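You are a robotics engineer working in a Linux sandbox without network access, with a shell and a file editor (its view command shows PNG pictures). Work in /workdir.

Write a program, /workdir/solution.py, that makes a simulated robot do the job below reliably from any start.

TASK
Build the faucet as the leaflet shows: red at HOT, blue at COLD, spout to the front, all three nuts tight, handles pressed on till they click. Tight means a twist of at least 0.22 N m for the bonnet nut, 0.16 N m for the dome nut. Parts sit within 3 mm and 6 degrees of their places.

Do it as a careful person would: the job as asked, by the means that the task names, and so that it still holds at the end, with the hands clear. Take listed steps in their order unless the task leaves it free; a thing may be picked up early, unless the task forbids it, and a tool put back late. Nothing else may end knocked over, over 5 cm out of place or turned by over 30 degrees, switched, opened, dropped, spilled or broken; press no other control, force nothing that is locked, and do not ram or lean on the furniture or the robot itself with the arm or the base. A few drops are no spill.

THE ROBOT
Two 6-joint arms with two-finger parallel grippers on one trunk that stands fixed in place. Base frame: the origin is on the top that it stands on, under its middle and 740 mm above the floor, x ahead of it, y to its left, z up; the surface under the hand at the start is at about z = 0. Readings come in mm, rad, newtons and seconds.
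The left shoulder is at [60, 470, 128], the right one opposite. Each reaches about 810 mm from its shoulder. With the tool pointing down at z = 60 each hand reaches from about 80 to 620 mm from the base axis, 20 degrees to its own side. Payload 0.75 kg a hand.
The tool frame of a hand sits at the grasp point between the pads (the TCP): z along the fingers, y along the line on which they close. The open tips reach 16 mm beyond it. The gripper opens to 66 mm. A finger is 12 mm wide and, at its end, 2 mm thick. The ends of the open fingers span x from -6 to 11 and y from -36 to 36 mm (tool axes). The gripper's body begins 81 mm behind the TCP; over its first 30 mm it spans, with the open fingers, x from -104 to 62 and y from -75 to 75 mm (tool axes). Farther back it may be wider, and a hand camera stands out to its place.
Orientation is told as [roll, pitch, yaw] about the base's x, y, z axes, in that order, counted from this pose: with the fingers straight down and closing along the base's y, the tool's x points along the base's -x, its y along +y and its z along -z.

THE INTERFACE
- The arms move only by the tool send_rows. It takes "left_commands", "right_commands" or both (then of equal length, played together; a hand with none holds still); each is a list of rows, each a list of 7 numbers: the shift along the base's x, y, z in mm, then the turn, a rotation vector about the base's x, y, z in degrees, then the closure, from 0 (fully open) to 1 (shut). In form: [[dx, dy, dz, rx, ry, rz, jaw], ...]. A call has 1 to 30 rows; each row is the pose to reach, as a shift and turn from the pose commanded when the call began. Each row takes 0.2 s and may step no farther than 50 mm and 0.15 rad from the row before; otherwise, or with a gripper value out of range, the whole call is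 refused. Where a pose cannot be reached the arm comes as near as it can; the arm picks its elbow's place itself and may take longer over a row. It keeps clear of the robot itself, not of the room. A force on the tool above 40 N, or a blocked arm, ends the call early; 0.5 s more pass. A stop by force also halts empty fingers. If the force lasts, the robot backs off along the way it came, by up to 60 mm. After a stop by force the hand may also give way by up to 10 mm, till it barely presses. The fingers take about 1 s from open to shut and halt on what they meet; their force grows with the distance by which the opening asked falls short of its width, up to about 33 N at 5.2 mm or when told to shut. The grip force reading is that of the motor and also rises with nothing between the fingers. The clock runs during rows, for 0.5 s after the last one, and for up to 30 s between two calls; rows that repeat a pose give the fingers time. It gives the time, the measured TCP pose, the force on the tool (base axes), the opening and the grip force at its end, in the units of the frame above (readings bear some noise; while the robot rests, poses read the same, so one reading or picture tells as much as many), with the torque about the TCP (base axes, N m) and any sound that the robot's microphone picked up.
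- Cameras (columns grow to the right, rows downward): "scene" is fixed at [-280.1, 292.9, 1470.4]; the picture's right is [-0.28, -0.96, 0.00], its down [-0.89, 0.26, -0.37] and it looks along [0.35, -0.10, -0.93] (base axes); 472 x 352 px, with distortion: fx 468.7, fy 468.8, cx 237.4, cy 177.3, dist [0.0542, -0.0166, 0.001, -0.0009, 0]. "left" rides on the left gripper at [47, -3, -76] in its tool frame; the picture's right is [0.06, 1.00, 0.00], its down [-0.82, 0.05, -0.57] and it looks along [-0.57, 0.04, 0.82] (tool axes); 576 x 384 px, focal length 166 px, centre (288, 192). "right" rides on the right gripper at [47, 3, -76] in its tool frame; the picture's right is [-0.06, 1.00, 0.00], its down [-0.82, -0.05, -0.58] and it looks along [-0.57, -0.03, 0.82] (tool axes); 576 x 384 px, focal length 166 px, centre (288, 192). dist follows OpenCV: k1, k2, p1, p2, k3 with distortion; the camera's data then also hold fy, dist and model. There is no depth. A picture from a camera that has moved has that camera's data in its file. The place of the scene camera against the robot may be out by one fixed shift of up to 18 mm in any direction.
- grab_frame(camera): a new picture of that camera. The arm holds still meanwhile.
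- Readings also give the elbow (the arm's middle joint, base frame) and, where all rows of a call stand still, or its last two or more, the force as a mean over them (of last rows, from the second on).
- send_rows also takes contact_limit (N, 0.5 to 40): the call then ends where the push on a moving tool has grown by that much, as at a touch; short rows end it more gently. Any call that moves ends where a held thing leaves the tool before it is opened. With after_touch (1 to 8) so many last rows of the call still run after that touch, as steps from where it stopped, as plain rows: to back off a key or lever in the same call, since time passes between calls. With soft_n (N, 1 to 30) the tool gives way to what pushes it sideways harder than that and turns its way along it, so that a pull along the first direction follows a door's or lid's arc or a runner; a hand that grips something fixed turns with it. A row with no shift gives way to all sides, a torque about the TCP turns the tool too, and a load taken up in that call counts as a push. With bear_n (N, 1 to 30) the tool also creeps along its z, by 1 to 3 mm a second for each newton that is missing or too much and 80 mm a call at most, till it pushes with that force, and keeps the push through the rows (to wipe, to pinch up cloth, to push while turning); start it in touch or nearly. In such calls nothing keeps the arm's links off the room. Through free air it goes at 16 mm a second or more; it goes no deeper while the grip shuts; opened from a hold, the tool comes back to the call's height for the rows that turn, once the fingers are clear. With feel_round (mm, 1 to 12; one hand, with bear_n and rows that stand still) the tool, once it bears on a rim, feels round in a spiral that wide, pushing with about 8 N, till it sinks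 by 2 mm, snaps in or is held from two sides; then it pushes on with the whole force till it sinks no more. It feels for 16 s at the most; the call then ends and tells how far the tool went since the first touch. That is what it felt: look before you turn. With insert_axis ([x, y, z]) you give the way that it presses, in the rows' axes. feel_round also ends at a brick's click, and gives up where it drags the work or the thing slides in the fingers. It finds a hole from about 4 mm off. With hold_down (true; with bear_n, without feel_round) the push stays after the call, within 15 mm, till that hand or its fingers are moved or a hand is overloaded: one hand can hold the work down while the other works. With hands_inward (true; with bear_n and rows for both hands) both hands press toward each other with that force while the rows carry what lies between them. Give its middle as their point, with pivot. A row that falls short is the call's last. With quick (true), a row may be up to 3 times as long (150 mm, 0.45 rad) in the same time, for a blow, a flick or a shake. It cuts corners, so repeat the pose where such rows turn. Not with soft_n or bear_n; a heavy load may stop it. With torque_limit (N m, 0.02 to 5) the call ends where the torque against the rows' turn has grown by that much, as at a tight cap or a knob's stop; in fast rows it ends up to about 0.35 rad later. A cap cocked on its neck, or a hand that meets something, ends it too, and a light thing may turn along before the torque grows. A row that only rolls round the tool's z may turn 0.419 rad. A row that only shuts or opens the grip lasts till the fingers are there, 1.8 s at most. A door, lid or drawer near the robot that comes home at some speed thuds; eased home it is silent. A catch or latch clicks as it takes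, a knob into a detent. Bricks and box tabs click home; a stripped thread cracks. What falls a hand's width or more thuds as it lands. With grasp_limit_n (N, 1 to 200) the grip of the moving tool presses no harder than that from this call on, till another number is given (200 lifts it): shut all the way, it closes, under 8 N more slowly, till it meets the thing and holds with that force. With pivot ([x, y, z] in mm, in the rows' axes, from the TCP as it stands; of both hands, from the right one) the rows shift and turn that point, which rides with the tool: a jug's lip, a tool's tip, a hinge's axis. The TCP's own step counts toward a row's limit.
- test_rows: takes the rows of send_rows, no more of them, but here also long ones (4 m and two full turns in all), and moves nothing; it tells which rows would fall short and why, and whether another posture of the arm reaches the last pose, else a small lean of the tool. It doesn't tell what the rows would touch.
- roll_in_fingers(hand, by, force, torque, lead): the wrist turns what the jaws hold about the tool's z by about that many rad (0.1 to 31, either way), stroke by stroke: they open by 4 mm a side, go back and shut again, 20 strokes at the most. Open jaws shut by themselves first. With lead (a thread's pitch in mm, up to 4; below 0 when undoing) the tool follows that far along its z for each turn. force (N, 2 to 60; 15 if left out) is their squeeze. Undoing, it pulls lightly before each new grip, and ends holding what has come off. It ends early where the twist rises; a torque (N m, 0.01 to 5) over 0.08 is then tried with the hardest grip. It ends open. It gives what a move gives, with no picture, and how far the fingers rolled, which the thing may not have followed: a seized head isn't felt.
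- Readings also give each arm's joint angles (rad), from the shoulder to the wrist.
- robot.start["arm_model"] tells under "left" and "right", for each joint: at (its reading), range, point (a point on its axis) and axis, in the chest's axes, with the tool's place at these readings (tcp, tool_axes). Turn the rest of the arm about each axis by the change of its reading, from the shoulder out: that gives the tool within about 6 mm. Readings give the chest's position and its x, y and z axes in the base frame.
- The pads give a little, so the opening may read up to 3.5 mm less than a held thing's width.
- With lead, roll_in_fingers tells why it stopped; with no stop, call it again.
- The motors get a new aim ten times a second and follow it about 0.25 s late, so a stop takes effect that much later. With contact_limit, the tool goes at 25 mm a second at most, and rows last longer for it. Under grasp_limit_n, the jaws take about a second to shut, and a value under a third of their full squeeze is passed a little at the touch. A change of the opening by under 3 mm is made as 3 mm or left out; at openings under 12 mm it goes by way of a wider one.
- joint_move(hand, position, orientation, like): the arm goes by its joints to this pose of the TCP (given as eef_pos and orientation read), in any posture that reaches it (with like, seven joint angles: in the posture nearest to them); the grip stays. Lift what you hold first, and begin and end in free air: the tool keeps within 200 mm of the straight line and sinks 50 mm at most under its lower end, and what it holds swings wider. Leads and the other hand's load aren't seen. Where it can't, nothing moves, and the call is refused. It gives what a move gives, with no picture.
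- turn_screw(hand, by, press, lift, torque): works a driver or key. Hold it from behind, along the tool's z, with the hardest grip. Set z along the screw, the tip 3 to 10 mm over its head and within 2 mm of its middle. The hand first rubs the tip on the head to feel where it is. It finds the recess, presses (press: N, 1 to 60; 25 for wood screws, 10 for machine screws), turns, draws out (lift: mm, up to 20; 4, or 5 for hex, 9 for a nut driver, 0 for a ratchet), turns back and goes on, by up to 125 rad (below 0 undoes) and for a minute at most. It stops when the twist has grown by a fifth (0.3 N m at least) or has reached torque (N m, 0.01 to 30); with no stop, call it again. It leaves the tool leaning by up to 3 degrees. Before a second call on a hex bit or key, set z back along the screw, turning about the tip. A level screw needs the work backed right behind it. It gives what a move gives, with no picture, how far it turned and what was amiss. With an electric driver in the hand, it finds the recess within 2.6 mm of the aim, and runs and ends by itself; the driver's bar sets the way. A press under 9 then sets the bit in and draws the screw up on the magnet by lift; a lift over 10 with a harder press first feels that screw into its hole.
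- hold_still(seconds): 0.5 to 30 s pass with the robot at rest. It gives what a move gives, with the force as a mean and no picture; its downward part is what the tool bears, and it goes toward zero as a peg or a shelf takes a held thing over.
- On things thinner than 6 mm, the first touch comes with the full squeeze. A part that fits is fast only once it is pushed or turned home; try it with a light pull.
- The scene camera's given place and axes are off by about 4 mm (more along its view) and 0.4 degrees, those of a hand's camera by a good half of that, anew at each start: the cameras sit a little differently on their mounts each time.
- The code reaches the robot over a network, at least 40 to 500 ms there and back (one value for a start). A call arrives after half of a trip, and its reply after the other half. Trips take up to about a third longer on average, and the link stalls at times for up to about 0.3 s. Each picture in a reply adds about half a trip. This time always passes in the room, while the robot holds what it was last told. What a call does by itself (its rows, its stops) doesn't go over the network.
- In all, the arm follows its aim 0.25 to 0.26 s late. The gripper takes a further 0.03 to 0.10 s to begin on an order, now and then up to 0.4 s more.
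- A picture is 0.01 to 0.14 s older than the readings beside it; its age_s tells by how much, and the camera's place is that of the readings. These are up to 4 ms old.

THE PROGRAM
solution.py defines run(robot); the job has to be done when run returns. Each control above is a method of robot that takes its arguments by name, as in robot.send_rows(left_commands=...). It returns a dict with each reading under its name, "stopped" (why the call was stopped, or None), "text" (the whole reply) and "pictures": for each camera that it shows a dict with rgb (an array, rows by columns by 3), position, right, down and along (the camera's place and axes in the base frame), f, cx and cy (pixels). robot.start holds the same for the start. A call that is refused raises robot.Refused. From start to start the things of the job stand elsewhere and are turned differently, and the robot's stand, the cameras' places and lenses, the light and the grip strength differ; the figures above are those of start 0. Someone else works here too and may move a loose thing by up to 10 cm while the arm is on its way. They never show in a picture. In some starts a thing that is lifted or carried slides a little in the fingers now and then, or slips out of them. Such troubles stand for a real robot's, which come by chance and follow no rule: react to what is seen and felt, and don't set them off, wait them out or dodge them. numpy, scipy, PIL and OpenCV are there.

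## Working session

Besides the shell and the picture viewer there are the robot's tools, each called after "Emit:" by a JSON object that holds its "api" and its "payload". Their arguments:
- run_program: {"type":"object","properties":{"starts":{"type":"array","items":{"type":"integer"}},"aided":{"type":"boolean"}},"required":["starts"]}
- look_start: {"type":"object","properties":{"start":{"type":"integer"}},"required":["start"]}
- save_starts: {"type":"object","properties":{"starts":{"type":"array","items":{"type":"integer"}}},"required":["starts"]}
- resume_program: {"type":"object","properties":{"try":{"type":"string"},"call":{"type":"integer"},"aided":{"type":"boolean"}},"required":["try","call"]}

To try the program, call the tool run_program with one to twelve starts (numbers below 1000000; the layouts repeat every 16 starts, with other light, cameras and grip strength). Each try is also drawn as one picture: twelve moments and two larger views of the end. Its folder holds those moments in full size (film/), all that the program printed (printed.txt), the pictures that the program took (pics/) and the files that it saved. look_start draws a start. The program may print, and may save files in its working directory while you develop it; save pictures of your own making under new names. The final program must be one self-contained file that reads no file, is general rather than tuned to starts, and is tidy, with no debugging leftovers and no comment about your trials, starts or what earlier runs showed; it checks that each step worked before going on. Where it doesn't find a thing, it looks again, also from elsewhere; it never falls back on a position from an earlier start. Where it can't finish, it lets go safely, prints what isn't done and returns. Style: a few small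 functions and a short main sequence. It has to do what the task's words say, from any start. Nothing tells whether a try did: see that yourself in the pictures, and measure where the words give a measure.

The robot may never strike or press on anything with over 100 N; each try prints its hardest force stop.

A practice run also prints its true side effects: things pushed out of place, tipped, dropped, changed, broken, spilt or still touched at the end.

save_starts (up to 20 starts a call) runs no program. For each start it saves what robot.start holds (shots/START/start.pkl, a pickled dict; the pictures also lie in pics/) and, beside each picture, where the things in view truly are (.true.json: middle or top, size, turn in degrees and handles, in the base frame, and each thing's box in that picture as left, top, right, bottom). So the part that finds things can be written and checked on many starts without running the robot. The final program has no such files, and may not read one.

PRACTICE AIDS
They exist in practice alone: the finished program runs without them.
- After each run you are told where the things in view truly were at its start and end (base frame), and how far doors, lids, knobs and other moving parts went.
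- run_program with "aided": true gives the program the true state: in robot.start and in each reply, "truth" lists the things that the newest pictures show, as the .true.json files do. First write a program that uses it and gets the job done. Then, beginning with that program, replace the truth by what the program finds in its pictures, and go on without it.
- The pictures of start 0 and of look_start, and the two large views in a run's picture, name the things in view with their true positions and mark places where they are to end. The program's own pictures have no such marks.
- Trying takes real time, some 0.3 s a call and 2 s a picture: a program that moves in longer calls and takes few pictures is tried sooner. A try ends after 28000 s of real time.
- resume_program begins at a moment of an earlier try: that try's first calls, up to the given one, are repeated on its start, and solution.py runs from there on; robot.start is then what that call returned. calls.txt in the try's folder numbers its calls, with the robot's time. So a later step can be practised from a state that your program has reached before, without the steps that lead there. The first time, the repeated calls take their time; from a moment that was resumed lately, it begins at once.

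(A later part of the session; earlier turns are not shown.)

View /workdir/v/a.png

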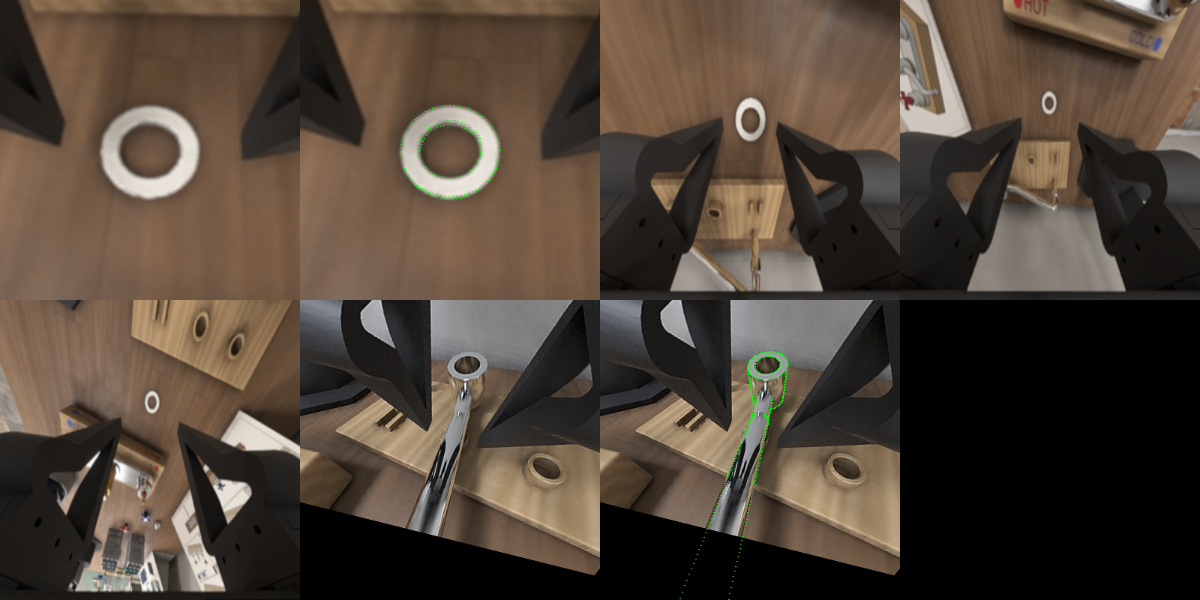

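```bash
cd /workdir; ls; wc -l src/*; cat build.sh; cat src/a_geometry* src/b_arm*
```

```text
ba.py
ba9.pkl
bak
build.sh
cal
det.py
dev.py
e1.py
exp.py
f.sh
fit9.pkl
fitk.py
fr.py
jt.py
kin.py
lib.py
log.pkl
m1.py
mkworld.py
mock.py
off.py
pics
plantest.py
pr.sh
py
rec.py
runs
sfm.py
sfm5.pkl
sfm5.txt
sfm9.pkl
shots
show.py
solution.py
src
start0
stats.py
sub.py
tools.py
v
  126 src/a_geometry.py
  157 src/b_arm.py
   95 src/c0_view.py
  138 src/c1_shapes.py
   62 src/c2_models.py
  111 src/c4_fit.py
  155 src/c5_find.py
  104 src/c6_calib.py
  146 src/c7_world.py
   32 src/d_tour.py
  244 src/e_plan.py
  116 src/f_watch.py
  275 src/g_hands.py
  111 src/h_job.py
 1872 total
#!/bin/bash
# ./build.sh [extra files]: lib.py = sources, solution.py = sources + extras
cd /workdir; cat src/*.py > lib.py; cat lib.py "$@" > solution.py
"""Builds the kitchen faucet of the leaflet with two arms and their hand cameras.

Lengths are in mm, angles in rad, poses are 4 x 4 matrices in the robot's base frame.
"""
import copy
import itertools
from collections import Counter
from dataclasses import dataclass
from functools import cached_property, lru_cache

import cv2
import numpy as np
from scipy.optimize import least_squares
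from scipy.spatial import KDTree
from scipy.spatial.transform import Rotation

UP = np.array([0.0, 0.0, 1.0])
DOWN = np.diag([-1.0, 1.0, -1.0])


class Trouble(Exception):
    """A step did not work as planned."""


class Lost(Exception):
    """The job cannot go on."""


# ---------------------------------------------------------------- geometry

def frame(at=(0, 0, 0), axes=None):
    pose = np.eye(4)
    pose[:3, 3] = at
    if axes is not None:
        pose[:3, :3] = axes
    return pose


def turn(vector):
    return cv2.Rodrigues(np.array(vector, float))[0]


def turn_vector(axes):
    return Rotation.from_matrix(axes).as_rotvec()


def turn_y(angle):
    c, s = np.cos(angle), np.sin(angle)
    return np.array([[c, 0, s], [0, 1, 0], [-s, 0, c]])


def turn_z(angle):
    c, s = np.cos(angle), np.sin(angle)
    return np.array([[c, -s, 0], [s, c, 0], [0, 0, 1]])


def mean_frame(poses):
    poses = np.array(poses)
    return frame(poses[:, :3, 3].mean(0), Rotation.from_matrix(poses[:, :3, :3]).mean().as_matrix())


def apply(pose, points):
    return np.asarray(points, float) @ pose[:3, :3].T + pose[:3, 3]


def shifted(pose, by):
    return frame(by) @ pose


def unit(v):
    return v / np.maximum(np.linalg.norm(v, axis=-1, keepdims=True), 1e-9)


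def wrap(angle, period=2 * np.pi):
    return (angle + period / 2) % period - period / 2


def heading(v):
    return np.arctan2(v[1], v[0])


def plane_grid(origin, across, up, width, height):
    columns, rows = np.meshgrid(np.arange(width), np.arange(height))
    return np.array(origin) + columns[..., None] * np.array(across) + rows[..., None] * np.array(up)


def hand_pose(at, roll, pitch, yaw):
    """Tool pose from angles in degrees, counted from fingers straight down."""
    return frame(at, Rotation.from_euler("xyz", [roll, pitch, yaw], degrees=True).as_matrix() @ DOWN)


# -------------------------------------------------------------- kinematics

SHOULDERS = {"left": np.array([60.0, 470.0, 128.0]), "right": np.array([60.0, -470.0, 128.0])}
UPPER_ARM = np.array([59.55, 0.0, 300.0])
FOREARM, HAND_LENGTH = 300.0, 199.75
JOINT_LOW = np.array([-2.9, -1.7, 0.3, -2.9, 0.2, -2.95])
JOINT_HIGH = np.array([2.9, 1.17, 3.02, 2.9, 2.12, 2.95])
STRETCHED = 0.5


def forward(side, q):
    axes = turn_z(q[0]) @ turn_y(q[1])
    elbow = SHOULDERS[side] + axes @ UPPER_ARM
    axes = axes @ turn_y(q[2])
    wrist = elbow + FOREARM * axes[:, 2]
    axes = axes @ turn_z(q[3]) @ turn_y(q[4]) @ turn_z(q[5])
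    return frame(wrist + HAND_LENGTH * axes[:, 2], axes)


def inverse(side, pose):
    """Joint angles for a tool pose, elbow up; a pose out of reach gives the stretched arm."""
    wrist = pose[:3, 3] - HAND_LENGTH * pose[:3, 2] - SHOULDERS[side]
    upper, bend = np.linalg.norm(UPPER_ARM), np.arctan2(UPPER_ARM[0], UPPER_ARM[2])
    span = min(np.linalg.norm(wrist), upper + FOREARM - 1e-6)
    inner = np.arccos((upper ** 2 + span ** 2 - FOREARM ** 2) / (2 * upper * span))
    knee = np.arccos((upper ** 2 + FOREARM ** 2 - span ** 2) / (2 * upper * FOREARM))
    q = [heading(wrist), np.arctan2(np.hypot(*wrist[:2]), wrist[2]) - inner - bend, np.pi - knee + bend]
    rest = (turn_z(q[0]) @ turn_y(q[1] + q[2])).T @ pose[:3, :3]
    return np.array(q + [heading(rest[:, 2]), np.arccos(np.clip(rest[2, 2], -1, 1)), np.arctan2(rest[2, 1], -rest[2, 0])])


def within_limits(q):
    return bool(np.all(q > JOINT_LOW) and np.all(q < JOINT_HIGH))


# --------------------------------------------------------------------- arm

OPEN = 66.0
SAG = np.array([0.0, 11.0, 1.0, 0.0, 10.0, 0.0]) * 1e-3
FRICTION = np.array([2.5, 11.0, 5.0, 2.5, 2.8, 3.0]) * 1e-3
DEADBAND = np.array([1.2, 2.5, 2.0, 3.0, 3.0, 5.0]) * 1e-3


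class Arm:
    """One arm, moved in true poses: it allows for its joints' zero errors, sag and friction."""

    def __init__(self, robot, side):
        self.robot, self.side, self.reply = robot, side, robot.start
        self.errors = np.zeros(12)
        self.mount = np.linalg.inv(self.read_pose()) @ camera_frame(robot.start["pictures"][side])
        self.sag, self.friction = SAG.copy(), FRICTION.copy()
        self.closure, self.table_tint = 0.0, None
        self.resume_from_here()
        self.order = inverse(side, frame(self.reading("eef_pos"), DOWN))

    def reading(self, name):
        return self.reply[f"{self.side}_{name}"]

    def read_pose(self):
        return hand_pose(self.reading("eef_pos"), *np.degrees(self.reading("orientation")))

    def true_mount(self):
        return frame(self.errors[6:9]) @ self.mount @ frame(axes=turn(self.errors[9:]))

    @property
    def gap(self):
        return self.reading("finger_gap")

    @property
    def joints(self):
        return self.measured + self.errors[:6]

    @property
    def pose(self):
        return forward(self.side, self.joints)

    @property
    def planned(self):
        return self.aim + self.errors[:6]

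    @property
    def goal(self):
        return forward(self.side, self.planned)

    @property
    def lag(self):
        """How far the tool stands above where it was sent."""
        return self.pose[2, 3] - self.goal[2, 3]

    @property
    def twist(self):
        return abs(self.reading("ft_torque")[2])

    def look(self):
        view = View(self, self.robot.grab_frame(camera=self.side)["pictures"][self.side])
        self.measured = view.joints
        self.robot.seen(view)  #dev
        return view

    def resume_from_here(self):
        self.measured = self.aim = self.order = inverse(self.side, self.read_pose())
        self.way = np.zeros(6)

    def send(self, orders, **options):
        """Plays joint orders as rows. Returns why the robot stopped, or None."""
        start = forward(self.side, self.order)
        poses = [forward(self.side, order) for order in orders]
        rows = [[*(pose[:3, 3] - start[:3, 3]), *np.degrees(turn_vector(pose[:3, :3] @ start[:3, :3].T)), self.closure]
                for pose in poses]
        self.reply = self.robot.send_rows(**{f"{self.side}_commands": rows}, **options)
        self.order, self.measured = orders[-1], inverse(self.side, self.read_pose())
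        if self.reply["stopped"]:
            self.resume_from_here()
        return self.reply["stopped"]

    def follow(self, path, rest=1, firm=True, **options):
        """Runs through true joint vectors. A firm arm leads each moving joint by its friction."""
        orders, reached = [self.order], self.measured
        for q in path:
            self.aim = q - self.errors[:6]
            moving = (np.abs(self.aim - reached) > DEADBAND) | (not firm)
            self.way = np.where(moving, np.sign(self.aim - reached) * firm, self.way)
            reached = np.where(moving, self.aim, reached)
            order = np.where(moving, self.aim - self.sag + self.way * self.friction, orders[-1])
            count = int(rows_between(forward(self.side, orders[-1]), forward(self.side, order)) / 1.35) + 1
            orders += list(np.linspace(orders[-1], order, count + 1)[1:])
        orders = orders[1:] + orders[-1:] * rest
        while orders:
            start, count = forward(self.side, self.order), 1
            while count < min(30, len(orders)) and angle_between(forward(self.side, orders[count]), start) < 2.9:
                count += 1
            stop = self.send(orders[:count], **options)
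            if stop:
                return stop
            orders = orders[count:]
        return None

    def swing(self, q, **options):
        """Goes to a posture by turning all joints evenly."""
        return self.follow(joint_path(self.side, self.planned, q), **options)

    def slide(self, pose, step=25.0, **options):
        """Goes to a pose along a straight line."""
        return self.follow(straight_path(self.side, self.goal, pose, step), **options)

    def roll(self, angle, step=0.13, **options):
        """Turns the last joint alone."""
        start = self.planned
        rolls = np.linspace(start[5], angle, int(abs(angle - start[5]) / step) + 2)[1:]
        return self.follow([np.r_[start[:5], roll] for roll in rolls], **options)

    def learn(self):
        """Takes the joints' present lag, in free air, as a lesson on their sag and friction."""
        surprise = (self.measured - self.order - self.sag + self.way * self.friction) * np.abs(self.way)
        self.sag = self.sag + 0.4 * surprise
        self.friction = np.clip(self.friction - 0.12 * surprise * self.way, 0.5 * FRICTION, 2 * FRICTION)

    def settle(self, tolerance=0.9, rounds=5):
        """Nudges the joints until the tool rests where it was sent."""
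        for _ in range(rounds):
            self.learn()
            miss = self.goal[:3, 3] - self.pose[:3, 3]
            if np.linalg.norm(miss * [1, 1, 0.4]) < tolerance:
                break
            self.follow([self.planned])

    def set_gap(self, gap):
        self.closure = float(np.clip(1 - gap / OPEN, 0, 1))
        return self.send([self.order] * 2)


def angle_between(a, b):
    return np.linalg.norm(turn_vector(a[:3, :3] @ b[:3, :3].T))


def rows_between(a, b):
    return max(np.linalg.norm(a[:3, 3] - b[:3, 3]) / 35, angle_between(a, b) / 0.105)


def joint_path(side, start, end):
    """Postures from start to end, close enough together to be rows."""
    poses = [forward(side, q) for q in np.linspace(start, end, 9)]
    return list(np.linspace(start, end, int(8 * max(map(rows_between, poses, poses[1:]))) + 2)[1:])


def straight_path(side, start, end, step):
    shift, spin = end[:3, 3] - start[:3, 3], turn_vector(end[:3, :3] @ start[:3, :3].T)
    count = int(max(np.linalg.norm(shift) / step, np.linalg.norm(spin) / 0.1)) + 1
    return [inverse(side, frame(start[:3, 3] + t * shift, turn(t * spin) @ start[:3, :3]))
            for t in np.arange(1, count + 1) / count]
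```

```bash
cd /workdir; cat src/g_hands* src/h_job*
```

```text
# ------------------------------------------------------- picking and placing

def reach_for(world, part, take):
    """Brings the open hand down round a part, looking on the way. Returns the part as seen."""
    arm, grasp, rest = take.arm, np.linalg.inv(part.pose) @ take.tool, world.without(part)
    arm.closure = 1 - take.opening / OPEN
    travel(world, arm, backed(take.tool, 50))
    world.loose.remove(part)
    world.last_seen[part.name] = part.middle
    for back in (22, 7):
        view = arm.look()
        part = see_loose(rest, part, [view])
        trace("loose", view, part)  #dev
        if not is_sure(part):
            must(arm.slide(backed(arm.goal, 25)))
            raise Trouble("it is no longer where it was")
        must(arm.slide(backed(part.pose @ grasp, back), step=10))
    arm.settle(1.2, 3)
    must(arm.slide(part.pose @ grasp, step=3))
    if arm.lag < -2.5:
        arm.settle(1, 1)
    return part


def holds(arm, name):
    return abs(arm.gap - kind_of(name).held_gap) < 4.5


def check_hold(arm, name):
    if not holds(arm, name):
        raise Trouble("the fingers do not hold it")


def pick_up(world, arm, part):
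    """Grips and lifts a part. Returns it in the tool's frame."""
    must(arm.set_gap(0))
    trace("shut", arm)  #dev
    check_hold(arm, part.name)
    held = np.linalg.inv(arm.pose) @ part.pose
    held = part.moved(shifted(held, [0, -apply(held, kind_of(part.name).pinch)[1], 0]))
    must(arm.slide(shifted(arm.goal, 50 * UP), step=8))
    check_hold(arm, part.name)
    return see_held(world, arm.look(), held)


def tool_for(held, move, lift=0.0):
    """The tool pose, near the planned one, that brings a held part to a height over its goal."""
    goal, planned, turns = move.goal, move.put.tool[:3, :3], kind_of(held.name).turns
    axes = swivel(planned @ held.axis, goal.axis) @ planned
    if turns < 24:
        spin = heading(goal.pose[:3, :3].T @ axes @ held.pose[:3, 0])
        axes = turn(-wrap(spin, 2 * np.pi / turns) * goal.axis) @ axes
    return frame(goal.at + lift * UP - axes @ held.at, axes)


def let_go(arm, opening):
    """Eases off, opens the fingers and draws them back."""
    arm.follow([arm.joints], firm=False)
    arm.set_gap(opening)
    must(arm.slide(backed(arm.goal, 50), step=12))


def set_down(world, move, held):
    """Puts a held part on the table."""
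    arm = move.put.arm
    travel(world, arm, tool_for(held, move, 40), held)
    held = see_held(world, arm.look(), held)
    must(arm.slide(tool_for(held, move, 9), step=12))
    arm.settle(2, 2)
    for lift in (4, 1, -2):
        must(arm.slide(tool_for(held, move, lift), step=1.5))
        if arm.pose[2, 3] < tool_for(held, move, 0.5)[2, 3]:
            break
    trace("set down", arm)  #dev
    world.loose.append(held.moved(shifted(move.goal.pose, (apply(arm.pose, held.at) - move.goal.at) * [1, 1, 0])))
    let_go(arm, move.put.opening)


def check_carry(world, move, held):
    """Looks how the part sits in the fingers and where the base is. Returns the part and its offset from its goal."""
    view, place = move.put.arm.look(), np.linalg.inv(world.base.pose) @ move.goal.pose
    check_hold(move.put.arm, held.name)
    watch_base(world, view, held.moved(view.tool @ held.pose))
    held, move.goal.pose = see_held(world, view, held), world.base.pose @ place
    trace("offset", apply(view.tool, held.at) - move.goal.at)  #dev
    return held, apply(view.tool, held.at) - move.goal.at


def line_up(world, move, held):
    """Brings a held part from above its place to rest just over the close fit, by sight."""
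    arm, kind = move.put.arm, kind_of(held.name)
    held, _ = check_carry(world, move, held)
    if kind.clear > kind.entry:
        must(arm.slide(tool_for(held, move, kind.clear + 6 - kind.home)))
        arm.settle(2, 2)
    for _ in range(3):
        must(arm.slide(tool_for(held, move, kind.entry + 4 - kind.home), step=6))
        arm.settle(0.7, 4)
        held, offset = check_carry(world, move, held)
        if np.hypot(*offset[:2]) < 1:
            break
    return held


def rock(arm):
    """Circles the tool, wider and wider, until what it holds sinks in. Returns whether it did."""
    centre = arm.goal
    for radius in (1.5, 2.5, 3.5):
        must(arm.follow([inverse(arm.side, shifted(centre, radius * out)) for out in (*circle(8), np.zeros(3))]))
        trace("rock", arm)  #dev
        if arm.lag < 2.5:
            return True
    return False


def lower(world, move, held):
    """Lowers a held part over its place for as long as it goes and the hand has room."""
    arm, kind = move.put.arm, kind_of(held.name)
    lifts = [*np.arange(kind.entry - kind.home, max(kind.entry - kind.home - 10, 0), -3.0)]
    lowest = kind.caught - kind.home - 8 if held.name == "spout" else 0
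    for lift in (*lifts, *np.linspace(lifts[-1], lowest, int((lifts[-1] - lowest) / 6) + 2)[1:]):
        pose = tool_for(held, move, lift)
        if kind.home + lift < kind.caught - 4 and room_around(world, arm.side, [inverse(arm.side, pose)], arm.gap).min() < -1:
            break
        must(arm.slide(pose, step=2))
        trace("lower", arm)  #dev
        if arm.lag > 3.5 and (kind.home + lift + arm.lag < kind.caught + 0.5 or not rock(arm)):
            break


def put_on(world, move, held):
    """Puts a held part on the base, and lets go once it is caught there."""
    arm, kind = move.put.arm, kind_of(held.name)
    travel(world, arm, tool_for(held, move, kind.clear + 16 - kind.home), held)
    for _ in range(4):
        held = line_up(world, move, held)
        lower(world, move, held)
        held, offset = check_carry(world, move, held)
        if kind.home + offset[2] < kind.caught + 1.5 and np.hypot(*offset[:2]) < (8 if held.name == "spout" else 3):
            world.mounted.append(move.goal)
            return let_go(arm, move.put.opening)
        must(arm.slide(shifted(arm.goal, (kind.clear + 14 - kind.home - offset[2] + arm.lag) * UP), step=5))
    raise Trouble("it does not go on")


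def carry(world, part, move, final):
    """Picks a part up and puts it at the move's goal. After a mishap the hand is left empty."""
    arm, held = move.take.arm, None
    part = reach_for(world, part, move.take)
    try:
        held = pick_up(world, arm, part)
        (put_on if final else set_down)(world, move, held)
    except Trouble:
        world.last_seen[part.name] = arm.pose[:3, 3]
        if held and holds(arm, part.name) and arm.closure == 1:
            arm.slide(shifted(arm.goal, 30 * UP), step=6)
            set_down(world, Move(move.take, part, move.take), see_held(world, arm.look(), held))
        else:
            if final and np.hypot(*(arm.pose - move.put.tool)[:2, 3]) < 30:
                world.mounted.append(move.goal)
            let_go(arm, max(move.take.opening, arm.gap + 8))
        raise


def bring(world, goal):
    """Makes one move of a part toward its goal on the base, finding the part first if need be."""
    while sum(thing.name == goal.name for thing in world.things) < COUNTS[goal.name]:
        search(world, goal.name)
    part = max((part for part in world.loose if part.name == goal.name), key=lambda part: part.at[1])
    move = plan_move(world, part, goal)
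    trace("move", goal.name, move)  #dev
    carry(world, part, move, move.goal is goal)


# ------------------------------------------- screwing, pressing and shifting

PITCH = 1.5


def free_rolls(world, arm, pose, gap):
    """The widest range through which the hand can roll at an upright tool pose."""
    q, rolls = inverse(arm.side, pose), np.linspace(-2.85, 2.85, 39)
    free = room_around(world, arm.side, [np.r_[q[:5], roll] for roll in rolls], gap).min(1) > 0
    free &= within_limits(np.r_[q[:5], 0]) and q[2] > STRETCHED
    runs = [[roll for roll, _ in run] for ok, run in itertools.groupby(zip(rolls, free), key=lambda pair: pair[1]) if ok]
    widest = max(runs, key=len, default=[0.0])
    return widest[0], widest[-1]


def wind_up(arm, torque):
    """Turns on in small steps for as long as the twist builds up. Returns whether it reached the torque."""
    for count in range(12):
        arm.roll(min(arm.planned[5] + 0.018, 3.03), firm=False, rest=2)
        trace("wind", arm)  #dev
        if arm.twist > torque or (count >= 2 and arm.twist < 0.13):
            break
    return arm.twist > torque


def stroke(arm, brisk, end, torque):
    """Turns what the fingers hold, slowly from one wrist angle on, up to another. Returns whether it got tight."""
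    for angle, step in ((min(brisk, end), 0.13), (end, 0.05)):
        while arm.planned[5] < angle - 0.01:
            if (arm.roll(angle, step, firm=False, torque_limit=0.15) or arm.twist > 0.15) and wind_up(arm, torque):
                return True
    return False


def tighten(world, nut, lift):
    """Screws a nut down from a height over its place, stroke by stroke. Returns whether it took its torque."""
    kind, turned, needed = kind_of(nut.name), 0.0, lift / PITCH * 2 * np.pi
    opening = kind.width + 12

    def grip_pose():
        return frame(nut.at + (TIP + 3.5 + max((needed - turned) * PITCH / (2 * np.pi) - 2, 1)) * UP, DOWN)

    arm = max(world.arms, key=lambda arm: np.ptp(free_rolls(world, arm, grip_pose(), opening)))
    start, end = free_rolls(world, arm, grip_pose(), opening)
    if end - start < 0.5:
        raise Trouble("there is no room to turn it")
    arm.closure = 1 - opening / OPEN
    travel(world, arm, backed(forward(arm.side, np.r_[inverse(arm.side, grip_pose())[:5], start]), 40))
    tight = False
    while not tight and turned < needed + 15:
        must(arm.roll(start))
        watch_base(world, arm.look())
        must(arm.slide(forward(arm.side, np.r_[inverse(arm.side, grip_pose())[:5], start]), step=8))
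        arm.settle(1.1, 3)
        must(arm.set_gap(0))
        trace("stroke grip", arm)  #dev
        if not holds(arm, nut.name):
            break
        tight = stroke(arm, start + needed - turned - 5, end, kind.torque)
        turned += arm.joints[5] - start
        trace("stroke", arm, turned)  #dev
        arm.follow([arm.joints], firm=False)
        arm.set_gap(opening)
    let_go(arm, opening)
    return tight


def press(world, part, lift, depth):
    """Presses a part down with the fingertips until it clicks or the arm lags by the depth. Returns whether it clicked."""
    top, gap = kind_of(part.name).top
    tools = [tool @ frame((-2.5, 0, 0)) for tool in upright_tools(part.at + (top + TIP) * UP)]
    arm, (high, near, home) = easiest(world.without(part), [[backed(tool, by) for by in (lift + 25, lift + 6, 4)] for tool in tools], gap)
    arm.closure = 1 - gap / OPEN
    travel(world, arm, high)
    must(arm.slide(near))
    arm.settle(1, 3)
    clicked = stop = False
    while not (clicked or stop) and arm.lag < depth and arm.pose[2, 3] > home[2, 3] - 12:
        stop = arm.slide(shifted(arm.goal, -3 * UP), step=1.5)
        trace("press", arm)  #dev
        clicked = any(sound in arm.reply["text"] for sound in ("click", "snap"))
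    must(arm.slide(high, step=8))
    return clicked


def drag(world, tools, opening, change):
    """Grips a thing by the easiest of some tool poses and moves it over its support. Returns how far the hand came."""
    arm, (tool, high, _) = easiest(world, [[tool, backed(tool, 60), backed(change @ tool, 60)] for tool in tools], opening)
    arm.closure = 1 - opening / OPEN
    travel(world, arm, high)
    must(arm.slide(tool, step=10))
    arm.settle(1.2, 3)
    must(arm.set_gap(0))
    start = arm.pose
    arm.slide(change @ start, step=2)
    trace("drag", arm)  #dev
    shift = (arm.pose - start)[:3, 3] * [1, 1, 0]
    let_go(arm, opening)
    return shift


# ------------------------------------------------------------------ the job

def survey(arms):
    """Looks over the table with both hands, calibrates them on what they see, and finds the things."""
    arms[1].swing(inverse("right", PARKED["right"]))
    views = tour(arms[0]) + tour(arms[1])
    matches = shared_rays(views)
    calibrate(arms, views, matches)
    large = [thing.moved(shifted(thing.pose, -thing.at[2] * UP)) for thing in (find_base(views), find_board(views))]
    world = World(arms, views, *calibrate(arms, views, matches, large, ((0.003, 4), (0.002, 2), (0.002, 1))))
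    for name in LOOKS:
        add_parts(world, name, views, COUNTS[name])
    level_map.cache_clear()
    trace("survey", world)  #dev
    return world


def place_of(world, name, x):
    """A part as it is to sit on the base, facing the front."""
    return Thing(name, world.base.pose @ frame((x, 0, kind_of(name).home), turn_z(-np.pi / 2)))


def make_room(world):
    """Slides the base a little by its post if the spout would otherwise touch something."""
    for _ in range(2):
        spout, rest = place_of(world, "spout", 0), world.without(world.base, *world.mounted)
        pipe, block = apply(spout.pose, spout.shape.points[::5]), apply(world.base.pose, world.base.shape.solids[0].outline(8)[0])
        if rest.depth(pipe).min() > 6:
            return
        shift = max((far * out for far in (10, 18, 26, 34) for out in circle(24)), key=lambda shift: min(
            rest.depth(pipe + shift).min(), 18) + min(rest.depth(block - 12 * UP + shift).min(), 6) - 0.1 * np.linalg.norm(shift))
        tools = upright_tools(apply(world.base.pose, (0, 0, 72 + TIP)))
        moved = drag(world, [tool for tool in tools if abs(tool[:3, 1] @ unit(shift)) > 0.8], 50, frame(shift))
        world.place_base(world.base.moved(shifted(world.base.pose, moved)))
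        for _ in range(2):
            watch_base(world, look_from(world, world.base.at + 60 * UP, 40, 130))


def face_front(world):
    """Swivels the spout to the front if it has been turned aside."""
    spout = next(part for part in world.mounted if part.name == "spout")
    for _ in range(4):
        seen = inspect(world, spout)
        aside = heading(spout.pose[:3, :3].T @ seen.pose[:3, 0])
        if abs(aside) < np.radians(2.5):
            return
        tools = [seen.pose @ frame((110, 0, 50 + TIP - 6), turn_z(flip) @ DOWN) for flip in (0, np.pi)]
        drag(world.without(spout), tools, 44, spout.pose @ frame(axes=turn_z(-aside)) @ np.linalg.inv(spout.pose))
    raise Trouble("the spout does not face the front")


def seat(world, part):
    """Screws or presses a part home and sees that it is."""
    kind = kind_of(part.name)
    fast = not kind.torque and kind.turns == 24
    for _ in range(4):
        seen = inspect(world, part)
        lift = seen.at[2] - part.at[2]
        if not is_sure(seen):
            world.mounted.remove(part)
            world.last_seen[part.name] = part.at
            raise Trouble("it is not on its place")
        if fast and lift < 2.8:
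            return
        if kind.torque:
            fast = tighten(world, part, lift)
        elif "handle" in part.name:
            fast = press(world, part, lift, 30) or fast
        else:
            fast = press(world, part, lift, 7) or True
    raise Trouble("it does not go home")


def install(world, name, x):
    """Does one step of the leaflet, and tries again after a mishap."""
    part, mishaps = None, 0
    while mishaps < 7:
        try:
            for _ in range(4):
                if part not in world.mounted:
                    part = place_of(world, name, x)
                    bring(world, part)
            if part not in world.mounted:
                raise Trouble("it cannot be brought to the base")
            return seat(world, part)
        except Trouble as trouble:
            print(f"Mishap with the {name}: {trouble}")
            mishaps += 1
    raise Lost(f"the {name} could not be fitted")


STEPS = [("hot cartridge", -SEAT_SPACING), ("cold cartridge", SEAT_SPACING), ("bonnet nut", -SEAT_SPACING), ("bonnet nut", SEAT_SPACING),
         ("bell cover", -SEAT_SPACING), ("bell cover", SEAT_SPACING), ("bearing ring", 0), ("spout", 0), ("dome nut", 0),
         ("hot handle", -SEAT_SPACING), ("cold handle", SEAT_SPACING)]
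COUNTS = Counter(name for name, _ in STEPS)


def run(robot):
    arms = [Arm(robot, "left"), Arm(robot, "right")]
    world = survey(arms)
    try:
        for name, x in STEPS:
            if name == "bearing ring":
                make_room(world)
            install(world, name, x)
        face_front(world)
        print("The faucet is built.")
    except (Trouble, Lost) as trouble:
        print(f"Not done: {trouble}")
    for arm in arms:
        park(world, arm)
```

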